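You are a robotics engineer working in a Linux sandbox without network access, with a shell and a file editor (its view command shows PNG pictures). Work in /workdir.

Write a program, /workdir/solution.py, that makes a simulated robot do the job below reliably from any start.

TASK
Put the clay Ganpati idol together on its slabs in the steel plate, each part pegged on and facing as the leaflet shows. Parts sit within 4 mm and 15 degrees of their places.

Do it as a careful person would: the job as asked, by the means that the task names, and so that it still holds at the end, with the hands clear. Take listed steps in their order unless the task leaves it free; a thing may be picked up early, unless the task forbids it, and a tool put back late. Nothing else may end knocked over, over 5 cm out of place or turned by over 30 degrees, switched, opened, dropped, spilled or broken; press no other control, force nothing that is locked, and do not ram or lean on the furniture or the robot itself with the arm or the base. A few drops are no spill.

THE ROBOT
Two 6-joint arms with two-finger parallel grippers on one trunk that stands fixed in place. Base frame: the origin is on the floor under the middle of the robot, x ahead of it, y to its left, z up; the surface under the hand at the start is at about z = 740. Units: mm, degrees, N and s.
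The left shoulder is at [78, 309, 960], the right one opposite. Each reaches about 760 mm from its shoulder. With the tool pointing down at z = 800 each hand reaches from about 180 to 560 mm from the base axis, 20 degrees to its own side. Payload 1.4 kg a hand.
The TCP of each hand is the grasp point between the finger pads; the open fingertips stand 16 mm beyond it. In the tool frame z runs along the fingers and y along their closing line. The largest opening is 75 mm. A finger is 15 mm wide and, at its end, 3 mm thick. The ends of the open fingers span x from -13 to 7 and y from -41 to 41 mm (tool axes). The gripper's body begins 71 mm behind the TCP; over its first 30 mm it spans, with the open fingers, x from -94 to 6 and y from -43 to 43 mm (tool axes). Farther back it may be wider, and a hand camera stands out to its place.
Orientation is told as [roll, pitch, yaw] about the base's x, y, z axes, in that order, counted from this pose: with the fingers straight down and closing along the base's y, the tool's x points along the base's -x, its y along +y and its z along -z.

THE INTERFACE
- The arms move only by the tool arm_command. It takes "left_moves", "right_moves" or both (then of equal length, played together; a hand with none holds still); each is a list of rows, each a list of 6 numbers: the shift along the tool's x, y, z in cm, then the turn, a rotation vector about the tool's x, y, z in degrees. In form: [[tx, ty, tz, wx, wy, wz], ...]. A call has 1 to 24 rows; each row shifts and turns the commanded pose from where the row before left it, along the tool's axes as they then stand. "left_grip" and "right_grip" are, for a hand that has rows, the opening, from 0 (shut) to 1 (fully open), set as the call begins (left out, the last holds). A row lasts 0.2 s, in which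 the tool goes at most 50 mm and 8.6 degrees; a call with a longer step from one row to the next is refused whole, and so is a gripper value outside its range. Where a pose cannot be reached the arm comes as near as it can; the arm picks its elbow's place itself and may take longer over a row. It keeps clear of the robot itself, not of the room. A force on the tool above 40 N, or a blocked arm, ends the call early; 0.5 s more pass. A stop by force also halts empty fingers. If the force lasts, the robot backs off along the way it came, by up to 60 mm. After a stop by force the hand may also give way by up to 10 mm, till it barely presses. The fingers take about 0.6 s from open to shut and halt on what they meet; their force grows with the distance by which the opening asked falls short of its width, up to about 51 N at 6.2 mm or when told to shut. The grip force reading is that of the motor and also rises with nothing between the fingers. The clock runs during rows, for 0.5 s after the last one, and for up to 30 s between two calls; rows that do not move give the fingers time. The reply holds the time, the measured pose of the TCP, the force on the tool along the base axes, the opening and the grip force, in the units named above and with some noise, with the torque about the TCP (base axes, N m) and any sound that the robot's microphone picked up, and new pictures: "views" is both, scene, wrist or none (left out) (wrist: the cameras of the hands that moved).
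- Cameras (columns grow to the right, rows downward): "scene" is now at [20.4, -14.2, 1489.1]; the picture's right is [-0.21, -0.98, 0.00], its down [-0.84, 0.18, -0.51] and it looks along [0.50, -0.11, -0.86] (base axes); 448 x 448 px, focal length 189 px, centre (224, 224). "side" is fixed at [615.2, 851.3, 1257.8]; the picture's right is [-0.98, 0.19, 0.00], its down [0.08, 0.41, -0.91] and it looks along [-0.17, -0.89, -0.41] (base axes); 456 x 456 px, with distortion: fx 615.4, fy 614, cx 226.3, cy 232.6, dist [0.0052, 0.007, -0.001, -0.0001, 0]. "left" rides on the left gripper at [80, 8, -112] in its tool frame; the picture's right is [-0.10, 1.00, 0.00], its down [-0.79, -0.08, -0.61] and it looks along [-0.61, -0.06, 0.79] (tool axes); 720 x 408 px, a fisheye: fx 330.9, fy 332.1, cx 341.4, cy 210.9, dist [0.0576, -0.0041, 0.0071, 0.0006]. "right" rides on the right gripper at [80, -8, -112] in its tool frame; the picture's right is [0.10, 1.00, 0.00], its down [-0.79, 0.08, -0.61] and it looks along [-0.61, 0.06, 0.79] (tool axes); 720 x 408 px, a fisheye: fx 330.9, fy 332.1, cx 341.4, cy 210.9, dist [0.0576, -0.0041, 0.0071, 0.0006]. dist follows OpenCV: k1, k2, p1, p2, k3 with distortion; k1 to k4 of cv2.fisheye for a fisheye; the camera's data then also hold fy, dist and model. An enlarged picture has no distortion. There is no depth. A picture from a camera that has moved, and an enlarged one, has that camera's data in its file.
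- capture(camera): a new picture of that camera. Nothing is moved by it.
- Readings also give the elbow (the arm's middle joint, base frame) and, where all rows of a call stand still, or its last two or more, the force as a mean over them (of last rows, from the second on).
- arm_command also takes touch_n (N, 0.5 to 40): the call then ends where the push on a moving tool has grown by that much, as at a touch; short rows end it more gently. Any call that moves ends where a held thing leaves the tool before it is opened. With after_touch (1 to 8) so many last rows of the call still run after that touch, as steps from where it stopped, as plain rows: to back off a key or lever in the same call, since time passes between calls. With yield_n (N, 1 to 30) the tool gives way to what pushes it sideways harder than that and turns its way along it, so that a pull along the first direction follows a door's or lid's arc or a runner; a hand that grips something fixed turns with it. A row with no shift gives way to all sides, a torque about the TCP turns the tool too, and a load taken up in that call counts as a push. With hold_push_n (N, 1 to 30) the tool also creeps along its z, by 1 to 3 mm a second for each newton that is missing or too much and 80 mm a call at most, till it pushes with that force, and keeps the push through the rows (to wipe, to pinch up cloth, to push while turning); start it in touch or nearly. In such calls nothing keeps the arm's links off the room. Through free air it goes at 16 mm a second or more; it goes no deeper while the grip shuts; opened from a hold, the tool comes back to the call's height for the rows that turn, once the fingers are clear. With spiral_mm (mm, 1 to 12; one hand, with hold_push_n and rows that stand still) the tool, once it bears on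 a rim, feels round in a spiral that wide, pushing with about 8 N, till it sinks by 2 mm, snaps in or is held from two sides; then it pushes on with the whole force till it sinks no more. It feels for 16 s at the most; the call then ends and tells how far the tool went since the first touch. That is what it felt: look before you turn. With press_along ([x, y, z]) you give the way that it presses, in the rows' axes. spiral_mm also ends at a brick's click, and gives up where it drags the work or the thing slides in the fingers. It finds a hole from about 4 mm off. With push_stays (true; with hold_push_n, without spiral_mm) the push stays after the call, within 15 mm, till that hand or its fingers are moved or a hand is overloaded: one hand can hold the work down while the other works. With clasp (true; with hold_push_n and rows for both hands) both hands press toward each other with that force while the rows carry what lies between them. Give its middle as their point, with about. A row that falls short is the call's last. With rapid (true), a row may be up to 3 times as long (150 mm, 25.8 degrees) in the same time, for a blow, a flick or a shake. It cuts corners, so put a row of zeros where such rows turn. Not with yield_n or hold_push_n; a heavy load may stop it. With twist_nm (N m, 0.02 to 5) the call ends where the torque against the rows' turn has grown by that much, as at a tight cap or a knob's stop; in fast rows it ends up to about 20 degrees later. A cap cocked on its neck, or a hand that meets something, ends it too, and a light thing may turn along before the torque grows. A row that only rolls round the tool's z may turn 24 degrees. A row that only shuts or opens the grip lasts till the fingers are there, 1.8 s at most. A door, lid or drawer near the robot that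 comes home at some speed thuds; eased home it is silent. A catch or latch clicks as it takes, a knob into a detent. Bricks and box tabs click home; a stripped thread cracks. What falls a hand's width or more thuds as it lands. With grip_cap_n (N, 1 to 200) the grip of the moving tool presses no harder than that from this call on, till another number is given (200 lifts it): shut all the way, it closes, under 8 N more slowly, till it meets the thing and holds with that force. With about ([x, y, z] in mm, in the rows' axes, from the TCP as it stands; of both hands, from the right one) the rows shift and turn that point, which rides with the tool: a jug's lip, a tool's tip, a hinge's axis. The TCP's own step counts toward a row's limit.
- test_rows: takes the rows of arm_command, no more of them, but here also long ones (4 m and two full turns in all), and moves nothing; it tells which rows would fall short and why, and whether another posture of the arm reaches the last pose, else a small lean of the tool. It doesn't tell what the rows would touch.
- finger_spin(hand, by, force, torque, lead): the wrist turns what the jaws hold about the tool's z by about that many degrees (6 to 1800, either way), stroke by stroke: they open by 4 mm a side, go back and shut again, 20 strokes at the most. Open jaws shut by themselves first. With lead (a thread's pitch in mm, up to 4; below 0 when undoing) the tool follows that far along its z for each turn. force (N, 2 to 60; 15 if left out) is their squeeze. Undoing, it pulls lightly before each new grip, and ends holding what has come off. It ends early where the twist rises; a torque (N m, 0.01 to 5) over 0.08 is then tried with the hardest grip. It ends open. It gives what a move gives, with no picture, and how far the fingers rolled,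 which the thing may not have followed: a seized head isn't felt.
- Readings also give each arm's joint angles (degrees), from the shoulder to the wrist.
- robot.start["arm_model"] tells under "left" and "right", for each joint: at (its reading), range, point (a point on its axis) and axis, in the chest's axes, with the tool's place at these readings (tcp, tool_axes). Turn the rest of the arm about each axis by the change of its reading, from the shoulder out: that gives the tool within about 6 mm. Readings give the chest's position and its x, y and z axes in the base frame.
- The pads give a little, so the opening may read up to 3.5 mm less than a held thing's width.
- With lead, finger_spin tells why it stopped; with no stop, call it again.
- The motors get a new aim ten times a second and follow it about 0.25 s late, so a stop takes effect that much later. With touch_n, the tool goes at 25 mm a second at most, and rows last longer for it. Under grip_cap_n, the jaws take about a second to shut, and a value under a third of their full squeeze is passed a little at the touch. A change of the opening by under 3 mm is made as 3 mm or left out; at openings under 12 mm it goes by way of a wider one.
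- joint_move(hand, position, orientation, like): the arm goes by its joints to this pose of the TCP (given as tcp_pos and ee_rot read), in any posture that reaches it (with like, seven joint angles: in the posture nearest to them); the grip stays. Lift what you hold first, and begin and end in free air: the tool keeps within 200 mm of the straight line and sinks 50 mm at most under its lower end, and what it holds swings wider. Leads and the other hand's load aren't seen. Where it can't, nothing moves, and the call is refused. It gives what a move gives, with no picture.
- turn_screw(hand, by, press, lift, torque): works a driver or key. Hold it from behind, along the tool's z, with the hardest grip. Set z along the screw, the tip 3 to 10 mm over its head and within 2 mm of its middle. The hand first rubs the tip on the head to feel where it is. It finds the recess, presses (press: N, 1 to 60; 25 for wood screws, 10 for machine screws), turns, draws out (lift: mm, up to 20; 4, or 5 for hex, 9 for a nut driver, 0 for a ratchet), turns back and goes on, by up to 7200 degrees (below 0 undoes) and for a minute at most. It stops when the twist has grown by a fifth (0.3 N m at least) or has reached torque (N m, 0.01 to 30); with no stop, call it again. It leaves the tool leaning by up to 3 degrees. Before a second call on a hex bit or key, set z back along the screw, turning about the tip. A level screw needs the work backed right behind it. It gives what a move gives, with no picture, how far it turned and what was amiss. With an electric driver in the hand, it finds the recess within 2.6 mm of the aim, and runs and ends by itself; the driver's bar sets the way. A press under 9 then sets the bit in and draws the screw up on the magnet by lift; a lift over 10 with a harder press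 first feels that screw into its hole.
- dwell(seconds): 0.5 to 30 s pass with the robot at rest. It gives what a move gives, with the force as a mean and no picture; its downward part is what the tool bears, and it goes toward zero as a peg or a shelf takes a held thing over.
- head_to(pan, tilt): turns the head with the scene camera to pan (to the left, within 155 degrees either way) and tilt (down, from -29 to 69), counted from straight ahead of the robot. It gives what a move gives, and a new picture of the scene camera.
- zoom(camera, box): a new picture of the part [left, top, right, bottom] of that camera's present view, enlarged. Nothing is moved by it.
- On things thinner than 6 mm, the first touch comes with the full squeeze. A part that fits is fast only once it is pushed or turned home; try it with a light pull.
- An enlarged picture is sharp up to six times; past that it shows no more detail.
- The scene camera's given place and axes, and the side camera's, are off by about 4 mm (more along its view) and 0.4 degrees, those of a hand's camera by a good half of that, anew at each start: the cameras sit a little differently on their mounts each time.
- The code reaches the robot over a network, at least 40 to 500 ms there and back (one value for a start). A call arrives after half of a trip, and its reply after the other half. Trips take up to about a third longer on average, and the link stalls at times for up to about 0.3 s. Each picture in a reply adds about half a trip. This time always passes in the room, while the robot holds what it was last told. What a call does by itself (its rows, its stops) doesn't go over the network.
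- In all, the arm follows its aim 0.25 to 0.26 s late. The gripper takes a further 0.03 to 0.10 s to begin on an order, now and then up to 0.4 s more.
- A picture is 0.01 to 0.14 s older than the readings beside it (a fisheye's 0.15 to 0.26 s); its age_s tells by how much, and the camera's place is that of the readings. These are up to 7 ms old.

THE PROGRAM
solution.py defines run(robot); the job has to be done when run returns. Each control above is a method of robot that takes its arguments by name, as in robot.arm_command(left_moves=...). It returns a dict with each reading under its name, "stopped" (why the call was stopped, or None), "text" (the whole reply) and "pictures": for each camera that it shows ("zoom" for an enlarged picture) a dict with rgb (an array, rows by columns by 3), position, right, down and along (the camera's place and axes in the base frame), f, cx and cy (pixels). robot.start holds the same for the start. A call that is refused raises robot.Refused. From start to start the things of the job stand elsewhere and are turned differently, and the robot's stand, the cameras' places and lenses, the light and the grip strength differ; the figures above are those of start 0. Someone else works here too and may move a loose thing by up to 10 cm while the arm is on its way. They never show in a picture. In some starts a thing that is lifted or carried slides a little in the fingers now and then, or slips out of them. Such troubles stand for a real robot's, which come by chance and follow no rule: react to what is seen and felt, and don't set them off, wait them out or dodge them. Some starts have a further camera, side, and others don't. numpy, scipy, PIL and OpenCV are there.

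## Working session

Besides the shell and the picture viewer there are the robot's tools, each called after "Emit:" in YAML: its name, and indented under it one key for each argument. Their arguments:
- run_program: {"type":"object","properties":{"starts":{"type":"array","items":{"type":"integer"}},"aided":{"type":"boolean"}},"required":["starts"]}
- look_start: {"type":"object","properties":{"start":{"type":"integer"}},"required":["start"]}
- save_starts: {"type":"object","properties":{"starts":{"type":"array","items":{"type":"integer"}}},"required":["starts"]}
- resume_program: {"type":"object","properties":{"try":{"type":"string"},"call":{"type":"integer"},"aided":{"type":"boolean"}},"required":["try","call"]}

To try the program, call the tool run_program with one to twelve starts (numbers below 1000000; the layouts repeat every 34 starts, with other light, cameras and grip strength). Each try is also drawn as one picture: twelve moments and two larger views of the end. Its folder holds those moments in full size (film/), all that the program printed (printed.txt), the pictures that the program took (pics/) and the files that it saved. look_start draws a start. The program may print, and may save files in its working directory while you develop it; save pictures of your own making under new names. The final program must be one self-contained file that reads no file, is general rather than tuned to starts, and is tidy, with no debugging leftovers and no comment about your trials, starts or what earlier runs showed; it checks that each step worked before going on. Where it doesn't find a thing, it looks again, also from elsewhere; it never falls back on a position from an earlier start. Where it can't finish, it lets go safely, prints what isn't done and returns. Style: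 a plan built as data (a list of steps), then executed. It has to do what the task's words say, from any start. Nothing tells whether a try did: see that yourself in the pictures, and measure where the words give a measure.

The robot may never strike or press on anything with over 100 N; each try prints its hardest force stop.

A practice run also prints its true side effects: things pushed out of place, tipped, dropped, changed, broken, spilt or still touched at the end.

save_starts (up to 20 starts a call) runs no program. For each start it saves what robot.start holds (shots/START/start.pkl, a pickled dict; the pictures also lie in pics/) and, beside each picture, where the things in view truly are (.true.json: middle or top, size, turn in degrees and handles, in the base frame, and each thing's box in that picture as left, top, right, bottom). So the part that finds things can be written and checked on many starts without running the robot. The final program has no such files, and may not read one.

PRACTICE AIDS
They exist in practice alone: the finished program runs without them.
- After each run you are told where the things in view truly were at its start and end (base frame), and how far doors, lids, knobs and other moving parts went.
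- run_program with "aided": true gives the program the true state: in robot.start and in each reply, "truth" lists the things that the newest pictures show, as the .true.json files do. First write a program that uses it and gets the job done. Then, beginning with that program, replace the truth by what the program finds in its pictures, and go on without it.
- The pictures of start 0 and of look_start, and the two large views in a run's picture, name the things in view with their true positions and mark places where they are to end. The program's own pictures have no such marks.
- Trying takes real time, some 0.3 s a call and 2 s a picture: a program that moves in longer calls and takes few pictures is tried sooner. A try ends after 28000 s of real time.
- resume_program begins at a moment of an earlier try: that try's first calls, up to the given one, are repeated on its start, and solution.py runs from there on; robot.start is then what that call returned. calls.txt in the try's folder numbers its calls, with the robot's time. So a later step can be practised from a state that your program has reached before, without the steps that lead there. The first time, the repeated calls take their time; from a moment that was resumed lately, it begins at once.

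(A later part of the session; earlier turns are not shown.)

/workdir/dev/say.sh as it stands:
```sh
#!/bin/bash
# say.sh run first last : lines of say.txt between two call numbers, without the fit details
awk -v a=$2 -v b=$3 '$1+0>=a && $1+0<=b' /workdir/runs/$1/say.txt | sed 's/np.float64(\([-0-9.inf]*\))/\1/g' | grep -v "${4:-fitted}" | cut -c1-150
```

Emit:
run_program:
  starts: [30,31,32,33,89,91,92,93,95,97]

```text
start 30: the program ran to its end; ended at 3946 s after 2471 calls; force stops 0; side effects: none; picture: runs/026_start30/film.png
truly, at the start (base frame, mm): idol base middle [529.0, -129.0, 760.0], turned -90.0 degrees; belly ball middle [528.0, 90.0, 780.0], turned -90.0 degrees; chest piece middle [522.0, -350.0, 773.0], turned 54.0 degrees; right leg middle [397.0, 114.0, 769.0], turned -138.0 degrees; blessing arm middle [411.0, 241.0, 776.0], turned -145.0 degrees; bolster middle [564.0, 240.0, 763.0], turned -75.0 degrees; ear middle [583.0, 316.0, 745.0], turned -60.0 degrees; left leg middle [414.0, -366.0, 769.0], turned -180.0 degrees; open-handed arm middle [402.0, -481.0, 776.0], turned -90.0 degrees; bolster middle [533.0, -478.0, 763.0], turned -163.0 degrees; ear middle [589.0, -446.0, 773.0], turned 107.0 degrees; elephant head middle [624.0, 144.0, 778.0], turned -72.0 degrees; trunk middle [680.0, 132.0, 757.0], turned 31.0 degrees; crown middle [698.0, -394.0, 762.0], turned -127.0 degrees; little modak middle [554.0, -605.0, 747.0], turned 174.0 degrees; little mouse middle [461.0, 350.0, 749.0], turned -97.0 degrees
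truly, at the end (base frame, mm): idol base middle [530.0, -129.0, 760.0], turned -90.0 degrees; belly ball middle [542.0, -129.0, 795.0], turned -92.0 degrees; chest piece middle [542.0, -129.0, 831.0], turned -91.0 degrees; right leg middle [518.0, -91.0, 784.0], turned -89.0 degrees; blessing arm middle [522.0, -76.0, 814.0], turned -90.0 degrees; bolster middle [575.0, -74.0, 778.0], turned 90.0 degrees; ear middle [544.0, -176.0, 860.0], turned -91.0 degrees; left leg middle [518.0, -166.0, 784.0], turned -91.0 degrees; open-handed arm middle [512.0, -182.0, 814.0], turned -90.0 degrees; bolster middle [574.0, -185.0, 778.0], turned -90.0 degrees; ear middle [545.0, -82.0, 860.0], turned 88.0 degrees; elephant head middle [540.0, -128.0, 866.0], turned -93.0 degrees; trunk middle [517.0, -136.0, 835.0], turned -92.0 degrees; crown middle [543.0, -128.0, 901.0], turned -107.0 degrees; little modak middle [483.0, -180.0, 810.0], turned -48.0 degrees; little mouse middle [459.0, -165.0, 764.0], turned -91.0 degrees
mouse: the fingers did not close on it as they should
halo: it is not where it was seen
The idol is put together.

start 31: the program ran to its end; ended at 2820 s after 2133 calls; force stops 0; side effects: none; picture: runs/026_start31/film.png
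truly, at the start (base frame, mm): idol base middle [433.0, -190.0, 760.0], turned -90.0 degrees; belly ball middle [428.0, 40.0, 780.0], turned -90.0 degrees; chest piece middle [453.0, -471.0, 773.0], turned 19.0 degrees; right leg middle [268.0, 16.0, 769.0], turned -108.0 degrees; blessing arm middle [414.0, 200.0, 776.0], turned 25.0 degrees; bolster middle [476.0, 254.0, 757.0], turned 44.0 degrees; ear middle [379.0, 324.0, 745.0], turned -41.0 degrees; left leg middle [331.0, -393.0, 769.0], turned -103.0 degrees; open-handed arm middle [302.0, -531.0, 776.0], turned -90.0 degrees; bolster middle [390.0, -580.0, 763.0], turned -86.0 degrees; ear middle [453.0, -570.0, 773.0], turned -90.0 degrees; elephant head middle [629.0, 92.0, 766.0], turned -10.0 degrees; trunk middle [448.0, 80.0, 772.0], turned -64.0 degrees; crown middle [614.0, -487.0, 762.0], turned 79.0 degrees; little modak middle [347.0, -643.0, 747.0], turned -20.0 degrees; little mouse middle [308.0, 200.0, 761.0], turned -162.0 degrees
truly, at the end (base frame, mm): idol base middle [433.0, -190.0, 760.0], turned -90.0 degrees; belly ball middle [444.0, -190.0, 795.0], turned -90.0 degrees; chest piece middle [444.0, -190.0, 831.0], turned -90.0 degrees; right leg middle [422.0, -152.0, 784.0], turned -87.0 degrees; blessing arm middle [425.0, -137.0, 814.0], turned -90.0 degrees; bolster middle [478.0, -134.0, 778.0], turned -90.0 degrees; ear middle [446.0, -237.0, 860.0], turned -90.0 degrees; left leg middle [421.0, -228.0, 784.0], turned -92.0 degrees; open-handed arm middle [415.0, -243.0, 814.0], turned -90.0 degrees; bolster middle [478.0, -246.0, 778.0], turned 90.0 degrees; ear middle [447.0, -143.0, 860.0], turned 89.0 degrees; elephant head middle [442.0, -190.0, 866.0], turned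 -88.0 degrees; trunk middle [419.0, -200.0, 835.0], turned -90.0 degrees; crown middle [445.0, -191.0, 901.0], turned 134.0 degrees; little modak middle [385.0, -242.0, 810.0], turned -6.0 degrees; little mouse middle [362.0, -226.0, 764.0], turned -90.0 degrees
checking the idol: the right arm finds no way
checking the idol: the right arm finds no way
checking the idol: the right arm finds no way
taking the hands away: the right arm finds no way
The idol is put together.

start 32: the program ran to its end; ended at 3308 s after 2318 calls; force stops 0; side effects: none; picture: runs/026_start32/film.png
truly, at the start (base frame, mm): idol base middle [471.0, -240.0, 760.0], turned -91.0 degrees; belly ball middle [482.0, -4.0, 780.0], turned -90.0 degrees; chest piece middle [453.0, -502.0, 773.0], turned 176.0 degrees; right leg middle [393.0, 86.0, 769.0], turned 93.0 degrees; blessing arm middle [384.0, 247.0, 764.0], turned 64.0 degrees; bolster middle [471.0, 184.0, 763.0], turned -160.0 degrees; ear middle [472.0, 99.0, 773.0], turned -32.0 degrees; left leg middle [336.0, -489.0, 769.0], turned 98.0 degrees; open-handed arm middle [334.0, -592.0, 776.0], turned -86.0 degrees; bolster middle [416.0, -580.0, 763.0], turned 177.0 degrees; ear middle [488.0, -620.0, 773.0], turned -86.0 degrees; elephant head middle [593.0, -34.0, 778.0], turned -110.0 degrees; trunk middle [652.0, 101.0, 756.0], turned -6.0 degrees; crown middle [675.0, -496.0, 762.0], turned 92.0 degrees; little modak middle [363.0, -672.0, 763.0], turned -124.0 degrees; little mouse middle [362.0, 176.0, 761.0], turned -160.0 degrees
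truly, at the end (base frame, mm): idol base middle [471.0, -240.0, 760.0], turned -91.0 degrees; belly ball middle [482.0, -240.0, 795.0], turned -90.0 degrees; chest piece middle [482.0, -239.0, 831.0], turned -89.0 degrees; right leg middle [460.0, -202.0, 784.0], turned -91.0 degrees; blessing arm middle [463.0, -187.0, 814.0], turned -90.0 degrees; bolster middle [517.0, -185.0, 778.0], turned -90.0 degrees; ear middle [485.0, -192.0, 860.0], turned 88.0 degrees; left leg middle [460.0, -278.0, 784.0], turned -93.0 degrees; open-handed arm middle [453.0, -292.0, 814.0], turned -91.0 degrees; bolster middle [515.0, -297.0, 778.0], turned -93.0 degrees; ear middle [485.0, -286.0, 860.0], turned -91.0 degrees; elephant head middle [480.0, -239.0, 866.0], turned -92.0 degrees; trunk middle [457.0, -247.0, 835.0], turned -90.0 degrees; crown middle [483.0, -239.0, 901.0], turned 91.0 degrees; little modak middle [425.0, -291.0, 810.0], turned -5.0 degrees; little mouse middle [400.0, -275.0, 764.0], turned -91.0 degrees
getting ready: the left arm stopped in row 7 (left hand): the arm was blocked; the commanded pose is now the measured one
modak: the open-handed arm cannot be made out
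left ear: it does not sit as it should
halo: the right arm finds no way
halo: the right arm finds no way
halo: the right arm finds no way
halo: the right arm finds no way
halo: the right arm finds no way
halo: the right arm finds no way
checking the idol: the right arm finds no way
halo: the right arm finds no way
halo: the right arm finds no way
halo: the right arm finds no way
halo: the right arm finds no way
halo: the right arm finds no way
halo: the right arm finds no way
halo: the right arm finds no way
checking the idol: the right arm finds no way

start 33: the program ran to its end; ended at 2667 s after 2044 calls; force stops 0; side effects: idol modak is still touched; picture: runs/026_start33/film.png
truly, at the start (base frame, mm): idol base middle [463.0, -101.0, 760.0], turned -91.0 degrees; belly ball middle [478.0, 140.0, 780.0], turned -90.0 degrees; chest piece middle [466.0, -335.0, 773.0], turned -78.0 degrees; right leg middle [319.0, 127.0, 769.0], turned -38.0 degrees; blessing arm middle [375.0, 281.0, 776.0], turned 67.0 degrees; bolster middle [533.0, 240.0, 763.0], turned 141.0 degrees; ear middle [441.0, 381.0, 745.0], turned 41.0 degrees; left leg middle [371.0, -338.0, 769.0], turned 137.0 degrees; open-handed arm middle [339.0, -431.0, 776.0], turned -90.0 degrees; bolster middle [473.0, -419.0, 763.0], turned -112.0 degrees; ear middle [490.0, -480.0, 773.0], turned 21.0 degrees; elephant head middle [665.0, 253.0, 766.0], turned 119.0 degrees; trunk middle [608.0, 111.0, 768.0], turned 57.0 degrees; crown middle [561.0, -311.0, 774.0], turned -90.0 degrees; little modak middle [358.0, -554.0, 747.0], turned 24.0 degrees; little mouse middle [279.0, 381.0, 748.0], turned 31.0 degrees
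truly, at the end (base frame, mm): idol base middle [463.0, -101.0, 760.0], turned -91.0 degrees; belly ball middle [475.0, -101.0, 795.0], turned -92.0 degrees; chest piece middle [475.0, -102.0, 831.0], turned -91.0 degrees; right leg middle [454.0, -61.0, 784.0], turned -83.0 degrees; blessing arm middle [456.0, -46.0, 814.0], turned -92.0 degrees; bolster middle [507.0, -157.0, 778.0], turned 91.0 degrees; ear middle [476.0, -149.0, 861.0], turned -92.0 degrees; left leg middle [451.0, -139.0, 784.0], turned -93.0 degrees; open-handed arm middle [445.0, -154.0, 814.0], turned -91.0 degrees; bolster middle [510.0, -46.0, 778.0], turned -90.0 degrees; ear middle [477.0, -54.0, 860.0], turned 92.0 degrees; elephant head middle [473.0, -102.0, 866.0], turned -92.0 degrees; trunk middle [449.0, -110.0, 835.0], turned -91.0 degrees; crown middle [561.0, -311.0, 774.0], turned -90.0 degrees; little modak middle [359.0, -555.0, 793.0], turned 24.0 degrees; little mouse middle [393.0, -136.0, 764.0], turned -92.0 degrees
right bolster: the left arm stopped in row 5 (left hand): the held thing left the tool; the commanded pose is now the measured one
right bolster: the left arm stopped in row 6 (left hand): the held thing left the tool; the commanded pose is now the measured one
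left bolster: the left arm stopped in row 5 (left hand): the held thing left the tool; the commanded pose is now the measured one
mouse: the right arm stopped in row 1 (left hand): the held thing left the tool; the commanded pose is now the measured one
crown: the left arm finds no way
crown: the left arm finds no way
crown: the left arm finds no way
crown: the left arm finds no way
crown: the left arm finds no way
crown: the left arm finds no way
crown: the left arm finds no way
modak: the left arm finds no way
modak: the left arm finds no way
modak: the left arm finds no way
modak: the left arm finds no way
modak: the left arm finds no way
modak: the left arm finds no way
halo: the left arm finds no way

start 89: the program ran to its end; ended at 3768 s after 2727 calls; force stops 0; side effects: none; picture: runs/026_start89/film.png
truly, at the start (base frame, mm): idol base middle [460.0, -238.0, 760.0], turned -91.0 degrees; belly ball middle [478.0, -10.0, 780.0], turned -90.0 degrees; chest piece middle [482.0, -465.0, 773.0], turned 3.0 degrees; right leg middle [357.0, 7.0, 769.0], turned -84.0 degrees; blessing arm middle [419.0, 249.0, 764.0], turned 126.0 degrees; bolster middle [423.0, 181.0, 763.0], turned 62.0 degrees; ear middle [345.0, 175.0, 773.0], turned -160.0 degrees; left leg middle [345.0, -477.0, 769.0], turned -120.0 degrees; open-handed arm middle [352.0, -581.0, 776.0], turned -90.0 degrees; bolster middle [527.0, -532.0, 763.0], turned 113.0 degrees; ear middle [545.0, -629.0, 773.0], turned 38.0 degrees; elephant head middle [656.0, 154.0, 767.0], turned 150.0 degrees; trunk middle [653.0, 43.0, 756.0], turned 5.0 degrees; crown middle [573.0, -460.0, 774.0], turned -90.0 degrees; little modak middle [428.0, -650.0, 763.0], turned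 -62.0 degrees; little mouse middle [485.0, 232.0, 749.0], turned 44.0 degrees
truly, at the end (base frame, mm): idol base middle [460.0, -238.0, 760.0], turned -91.0 degrees; belly ball middle [472.0, -238.0, 795.0], turned -90.0 degrees; chest piece middle [472.0, -238.0, 831.0], turned -90.0 degrees; right leg middle [449.0, -201.0, 784.0], turned -91.0 degrees; blessing arm middle [452.0, -186.0, 814.0], turned -91.0 degrees; bolster middle [504.0, -295.0, 778.0], turned 89.0 degrees; ear middle [475.0, -191.0, 860.0], turned 89.0 degrees; left leg middle [448.0, -277.0, 784.0], turned -93.0 degrees; open-handed arm middle [442.0, -292.0, 814.0], turned -91.0 degrees; bolster middle [506.0, -183.0, 778.0], turned -90.0 degrees; ear middle [474.0, -285.0, 860.0], turned -91.0 degrees; elephant head middle [470.0, -238.0, 866.0], turned -89.0 degrees; trunk middle [447.0, -248.0, 835.0], turned -89.0 degrees; crown middle [472.0, -238.0, 901.0], turned -67.0 degrees; little modak middle [413.0, -290.0, 810.0], turned -65.0 degrees; little mouse middle [390.0, -274.0, 764.0], turned -89.0 degrees
mouse: it does not lie in the fingers as it did
chest: the right arm stopped in row 5 (right hand): the held thing left the tool; the commanded pose is now the measured one
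trunk: it does not sit as it should
right ear: it does not sit as it should
halo: it does not go onto its peg
The idol is put together.

start 91: the program ran to its end; ended at 4271 s after 2241 calls; force stops 0; side effects: none; picture: runs/026_start91/film.png
truly, at the start (base frame, mm): idol base middle [436.0, -99.0, 760.0], turned -89.0 degrees; belly ball middle [478.0, 140.0, 780.0], turned -90.0 degrees; chest piece middle [478.0, -335.0, 773.0], turned -78.0 degrees; right leg middle [346.0, 167.0, 769.0], turned -53.0 degrees; blessing arm middle [385.0, 375.0, 764.0], turned 124.0 degrees; bolster middle [325.0, 286.0, 763.0], turned -143.0 degrees; ear middle [519.0, 234.0, 773.0], turned -132.0 degrees; left leg middle [355.0, -334.0, 769.0], turned -137.0 degrees; open-handed arm middle [352.0, -431.0, 776.0], turned -90.0 degrees; bolster middle [426.0, -426.0, 763.0], turned 98.0 degrees; ear middle [516.0, -424.0, 773.0], turned 30.0 degrees; elephant head middle [591.0, 196.0, 778.0], turned -52.0 degrees; trunk middle [646.0, 324.0, 752.0], turned 5.0 degrees; crown middle [656.0, -350.0, 762.0], turned 139.0 degrees; little modak middle [540.0, -540.0, 749.0], turned 6.0 degrees; little mouse middle [443.0, 364.0, 749.0], turned 100.0 degrees
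truly, at the end (base frame, mm): idol base middle [436.0, -99.0, 760.0], turned -89.0 degrees; belly ball middle [448.0, -99.0, 795.0], turned -88.0 degrees; chest piece middle [448.0, -99.0, 831.0], turned -88.0 degrees; right leg middle [425.0, -61.0, 784.0], turned -85.0 degrees; blessing arm middle [427.0, -46.0, 814.0], turned -89.0 degrees; bolster middle [481.0, -42.0, 778.0], turned 91.0 degrees; ear middle [448.0, -52.0, 860.0], turned 94.0 degrees; left leg middle [425.0, -137.0, 784.0], turned -89.0 degrees; open-handed arm middle [420.0, -153.0, 814.0], turned -88.0 degrees; bolster middle [482.0, -155.0, 778.0], turned 92.0 degrees; ear middle [452.0, -146.0, 860.0], turned -90.0 degrees; elephant head middle [447.0, -99.0, 866.0], turned -88.0 degrees; trunk middle [424.0, -109.0, 835.0], turned -87.0 degrees; crown middle [449.0, -99.0, 901.0], turned 176.0 degrees; little modak middle [391.0, -153.0, 810.0], turned -35.0 degrees; little mouse middle [367.0, -137.0, 764.0], turned -90.0 degrees
right leg: it is not where it was seen
halo: the fingers met something on their way
halo: it is not where it was seen
halo: the right arm stopped in row 10 (right hand): the arm was blocked; the commanded pose is now the measured one
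halo: the fingers met something on their way
The idol is put together.

start 92: the program ran to its end; ended at 3136 s after 2099 calls; force stops 0; side effects: none; picture: runs/026_start92/film.png
truly, at the start (base frame, mm): idol base middle [446.0, -139.0, 760.0], turned -90.0 degrees; belly ball middle [478.0, 90.0, 780.0], turned -90.0 degrees; chest piece middle [439.0, -397.0, 773.0], turned 179.0 degrees; right leg middle [301.0, 101.0, 769.0], turned 118.0 degrees; blessing arm middle [313.0, 317.0, 764.0], turned -114.0 degrees; bolster middle [450.0, 299.0, 759.0], turned -88.0 degrees; ear middle [468.0, 225.0, 773.0], turned 77.0 degrees; left leg middle [339.0, -407.0, 769.0], turned 118.0 degrees; open-handed arm middle [352.0, -481.0, 776.0], turned -90.0 degrees; bolster middle [424.0, -513.0, 763.0], turned -104.0 degrees; ear middle [505.0, -526.0, 773.0], turned -139.0 degrees; elephant head middle [592.0, 134.0, 778.0], turned -17.0 degrees; trunk middle [701.0, 225.0, 756.0], turned 115.0 degrees; crown middle [670.0, -462.0, 762.0], turned 179.0 degrees; little modak middle [361.0, -568.0, 763.0], turned -165.0 degrees; little mouse middle [374.0, 234.0, 761.0], turned 180.0 degrees
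truly, at the end (base frame, mm): idol base middle [446.0, -139.0, 760.0], turned -90.0 degrees; belly ball middle [458.0, -139.0, 795.0], turned -89.0 degrees; chest piece middle [458.0, -139.0, 831.0], turned -88.0 degrees; right leg middle [434.0, -101.0, 784.0], turned -89.0 degrees; blessing arm middle [437.0, -86.0, 814.0], turned -90.0 degrees; bolster middle [491.0, -83.0, 778.0], turned 90.0 degrees; ear middle [459.0, -92.0, 860.0], turned 88.0 degrees; left leg middle [435.0, -177.0, 784.0], turned -90.0 degrees; open-handed arm middle [430.0, -192.0, 814.0], turned -91.0 degrees; bolster middle [491.0, -194.0, 778.0], turned -89.0 degrees; ear middle [462.0, -186.0, 860.0], turned -86.0 degrees; elephant head middle [455.0, -139.0, 866.0], turned -85.0 degrees; trunk middle [432.0, -150.0, 835.0], turned -87.0 degrees; crown middle [457.0, -138.0, 901.0], turned -178.0 degrees; little modak middle [401.0, -190.0, 810.0], turned -179.0 degrees; little mouse middle [376.0, -176.0, 764.0], turned -88.0 degrees
crown: the fingers did not close on it as they should
The idol is put together.

start 93: the program ran to its end; ended at 5401 s after 2930 calls; force stops 0; side effects: none; picture: runs/026_start93/film.png
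truly, at the start (base frame, mm): idol base middle [433.0, -240.0, 760.0], turned -90.0 degrees; belly ball middle [437.0, -11.0, 780.0], turned -90.0 degrees; chest piece middle [410.0, -477.0, 773.0], turned 5.0 degrees; right leg middle [289.0, 30.0, 769.0], turned -98.0 degrees; blessing arm middle [319.0, 99.0, 776.0], turned -90.0 degrees; bolster middle [323.0, 225.0, 751.0], turned 74.0 degrees; ear middle [401.0, 214.0, 745.0], turned 141.0 degrees; left leg middle [297.0, -451.0, 769.0], turned -73.0 degrees; open-handed arm middle [284.0, -573.0, 776.0], turned -95.0 degrees; bolster middle [367.0, -584.0, 763.0], turned 154.0 degrees; ear middle [428.0, -567.0, 773.0], turned 56.0 degrees; elephant head middle [526.0, 42.0, 778.0], turned 76.0 degrees; trunk middle [622.0, 152.0, 746.0], turned -88.0 degrees; crown middle [515.0, -471.0, 774.0], turned -95.0 degrees; little modak middle [343.0, -708.0, 748.0], turned 83.0 degrees; little mouse middle [415.0, 166.0, 761.0], turned 173.0 degrees
truly, at the end (base frame, mm): idol base middle [433.0, -240.0, 760.0], turned -90.0 degrees; belly ball middle [445.0, -240.0, 795.0], turned -34.0 degrees; chest piece middle [494.0, 45.0, 773.0], turned -29.0 degrees; right leg middle [421.0, -202.0, 784.0], turned -90.0 degrees; blessing arm middle [424.0, -188.0, 814.0], turned -95.0 degrees; bolster middle [478.0, -296.0, 778.0], turned 91.0 degrees; ear middle [401.0, 214.0, 745.0], turned 141.0 degrees; left leg middle [421.0, -278.0, 784.0], turned -90.0 degrees; open-handed arm middle [348.0, -597.0, 776.0], turned 150.0 degrees; bolster middle [478.0, -184.0, 778.0], turned -90.0 degrees; ear middle [428.0, -567.0, 773.0], turned 56.0 degrees; elephant head middle [368.0, -444.0, 771.0], turned -13.0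 degrees; trunk middle [368.0, 50.0, 758.0], turned 122.0 degrees; crown middle [516.0, -471.0, 774.0], turned -95.0 degrees; little modak middle [326.0, 133.0, 763.0], turned 84.0 degrees; little mouse middle [363.0, -277.0, 764.0], turned -90.0 degrees
trunk: the head cannot be made out
chest: it does not sit as it should
head: it does not sit as it should
chest: the right arm finds no way
chest: the left arm finds no way
chest: the right arm finds no way
modak: the open-handed arm cannot be made out
belly: it does not sit as it should
open-handed arm: it does not sit as it should
belly: it does not go onto its peg
left leg: it does not sit as it should

start 95: the program ran to its end; ended at 3682 s after 2388 calls; force stops 0; side effects: none; picture: runs/026_start95/film.png
truly, at the start (base frame, mm): idol base middle [505.0, -52.0, 760.0], turned 91.0 degrees; belly ball middle [528.0, 190.0, 780.0], turned -90.0 degrees; chest piece middle [528.0, -285.0, 773.0], turned -78.0 degrees; right leg middle [354.0, 169.0, 769.0], turned 103.0 degrees; blessing arm middle [477.0, 311.0, 776.0], turned -83.0 degrees; bolster middle [392.0, 403.0, 751.0], turned -1.0 degrees; ear middle [472.0, 467.0, 745.0], turned 57.0 degrees; left leg middle [410.0, -291.0, 769.0], turned 101.0 degrees; open-handed arm middle [402.0, -381.0, 776.0], turned -90.0 degrees; bolster middle [517.0, -388.0, 763.0], turned -17.0 degrees; ear middle [581.0, -393.0, 773.0], turned -132.0 degrees; elephant head middle [733.0, 239.0, 767.0], turned 83.0 degrees; trunk middle [668.0, 207.0, 763.0], turned -10.0 degrees; crown middle [623.0, -260.0, 774.0], turned -90.0 degrees; little modak middle [350.0, -427.0, 763.0], turned -78.0 degrees; little mouse middle [553.0,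 433.0, 749.0], turned -46.0 degrees
truly, at the end (base frame, mm): idol base middle [505.0, -52.0, 760.0], turned 91.0 degrees; belly ball middle [493.0, -52.0, 795.0], turned -149.0 degrees; chest piece middle [493.0, -52.0, 831.0], turned 89.0 degrees; right leg middle [517.0, -89.0, 784.0], turned 90.0 degrees; blessing arm middle [514.0, -104.0, 814.0], turned 91.0 degrees; bolster middle [459.0, 3.0, 778.0], turned -89.0 degrees; ear middle [492.0, -5.0, 860.0], turned 91.0 degrees; left leg middle [515.0, -14.0, 784.0], turned 91.0 degrees; open-handed arm middle [520.0, 1.0, 814.0], turned 92.0 degrees; bolster middle [461.0, -109.0, 778.0], turned 91.0 degrees; ear middle [490.0, -99.0, 860.0], turned -91.0 degrees; elephant head middle [495.0, -53.0, 866.0], turned 89.0 degrees; trunk middle [518.0, -44.0, 835.0], turned 89.0 degrees; crown middle [493.0, -53.0, 901.0], turned -68.0 degrees; little modak middle [549.0, 1.0, 810.0], turned -79.0 degrees; little mouse middle [574.0, -14.0, 764.0], turned 91.0 degrees
left ear: it does not sit as it should
left ear: it is not where it was seen
left ear: it is not where it was seen
left ear: it is not where it was seen
The idol is put together.

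start 97: the program ran to its end; ended at 5402 s after 3270 calls; force stops 0; side effects: none; picture: runs/026_start97/film.png
truly, at the start (base frame, mm): idol base middle [516.0, -183.0, 760.0], turned -90.0 degrees; belly ball middle [528.0, 40.0, 780.0], turned -90.0 degrees; chest piece middle [528.0, -435.0, 773.0], turned -78.0 degrees; right leg middle [359.0, 25.0, 769.0], turned -108.0 degrees; blessing arm middle [356.0, 171.0, 776.0], turned 60.0 degrees; bolster middle [534.0, 157.0, 763.0], turned 0.0 degrees; ear middle [384.0, 279.0, 745.0], turned -23.0 degrees; left leg middle [390.0, -433.0, 769.0], turned 97.0 degrees; open-handed arm middle [402.0, -531.0, 776.0], turned -90.0 degrees; bolster middle [491.0, -530.0, 763.0], turned 118.0 degrees; ear middle [591.0, -490.0, 773.0], turned -61.0 degrees; elephant head middle [697.0, 141.0, 766.0], turned 55.0 degrees; trunk middle [624.0, 121.0, 765.0], turned -102.0 degrees; crown middle [623.0, -410.0, 774.0], turned -90.0 degrees; little modak middle [434.0, -643.0, 747.0], turned -126.0 degrees; little mouse middle [587.0, 262.0, 748.0], turned -14.0 degrees
truly, at the end (base frame, mm): idol base middle [578.0, -189.0, 760.0], turned -90.0 degrees; belly ball middle [590.0, -190.0, 795.0], turned -89.0 degrees; chest piece middle [476.0, -213.0, 771.0], turned 33.0 degrees; right leg middle [564.0, -153.0, 784.0], turned -97.0 degrees; blessing arm middle [570.0, -138.0, 814.0], turned -92.0 degrees; bolster middle [623.0, -133.0, 778.0], turned -88.0 degrees; ear middle [384.0, 279.0, 745.0], turned -23.0 degrees; left leg middle [569.0, -229.0, 784.0], turned -96.0 degrees; open-handed arm middle [561.0, -243.0, 814.0], turned -94.0 degrees; bolster middle [624.0, -245.0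, 778.0], turned 91.0 degrees; ear middle [429.0, -203.0, 779.0], turned 84.0 degrees; elephant head middle [461.0, -176.0, 769.0], turned 18.0 degrees; trunk middle [497.0, -192.0, 776.0], turned 29.0 degrees; crown middle [623.0, -410.0, 774.0], turned -90.0 degrees; little modak middle [434.0, -643.0, 747.0], turned -126.0 degrees; little mouse middle [510.0, -227.0, 764.0], turned -119.0 degrees
getting ready: the slabs are not where they were seen
left leg: the right arm stopped in row 5 (right hand): the held thing left the tool; the commanded pose is now the measured one
right ear: it does not sit as it should
right ear: the right arm stopped in row 1 (right hand): the held thing left the tool; the commanded pose is now the measured one
mouse: it does not sit as it should
chest: it does not sit as it should
blessing arm: it does not sit as it should
head: it does not sit as it should
trunk: it does not sit as it should
mouse: it is nowhere to be seen
chest: it is nowhere to be seen
```

```bash
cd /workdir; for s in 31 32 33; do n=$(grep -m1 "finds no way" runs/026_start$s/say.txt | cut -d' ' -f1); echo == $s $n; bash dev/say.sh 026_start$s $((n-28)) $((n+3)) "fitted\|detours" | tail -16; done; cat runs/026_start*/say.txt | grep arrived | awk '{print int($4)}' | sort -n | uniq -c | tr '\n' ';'
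```

```text
== 31 2119
2096 t2766 shares 0.66 0.94 [15.8  1.5]
2106 t2785 lowered -0.36
2109 t2786 shares 0.7 0.95 [-0.9  0.3]
2119 t2798 shares 0.75 0.92 [0.5 0.2]
2119 t2798 TROUBLE checking the idol the right arm finds no way
2121 t2806 TROUBLE checking the idol the right arm finds no way
== 32 2288
2260 t3226 arrived 5.3
2260 t3226 way True
2268 t3242 arrived 4.2
2282 t3267 put down -0.32
2288 t3277 STATE halo cpu 325
2288 t3277 TROUBLE halo the right arm finds no way
2290 t3283 STATE halo cpu 329
2290 t3283 TROUBLE halo the right arm finds no way
== 33 1980
1954 t2538 shares 0.88 0.82 [14.1  1. ]
1966 t2557 lowered 0.77
1970 t2560 shares 0.79 0.75 [0.2 0.6]
1980 t2570 shares 0.89 0.81 [2.1 4.8]
1980 t2570 STATE crown cpu 286
1980 t2570 TROUBLE crown the left arm finds no way
1982 t2582 STATE crown cpu 295
1982 t2582 TROUBLE crown the left arm finds no way
     47 0;    298 1;    528 2;    489 3;    325 4;    145 5;     82 6;     26 7;     11 8;      2 9;      2 10;      1 16;
```

```bash
cd /workdir && ls && wc -l src/*.py
```

```text
build.py
dev
mk.py
pics
runs
shots
solution.py
src
src_017
src_018
src_020
src_022
src_023
src_025
src_026
start0
tmp
   122 src/10_geometry.py
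   116 src/20_kinematics.py
    91 src/30_camera.py
   174 src/40_solids.py
   128 src/42_shapes.py
    67 src/43_parts.py
    69 src/44_outlines.py
   179 src/46_fit.py
   163 src/48_survey.py
   144 src/49_recognise.py
    86 src/50_pegs.py
   255 src/52_room.py
   230 src/54_grasps.py
   223 src/60_arm.py
   221 src/62_routes.py
   149 src/70_moving.py
   262 src/72_looking.py
   187 src/74_handling.py
   148 src/75_seating.py
   162 src/76_job.py
   418 src/99_weights.py
  3594 total
```

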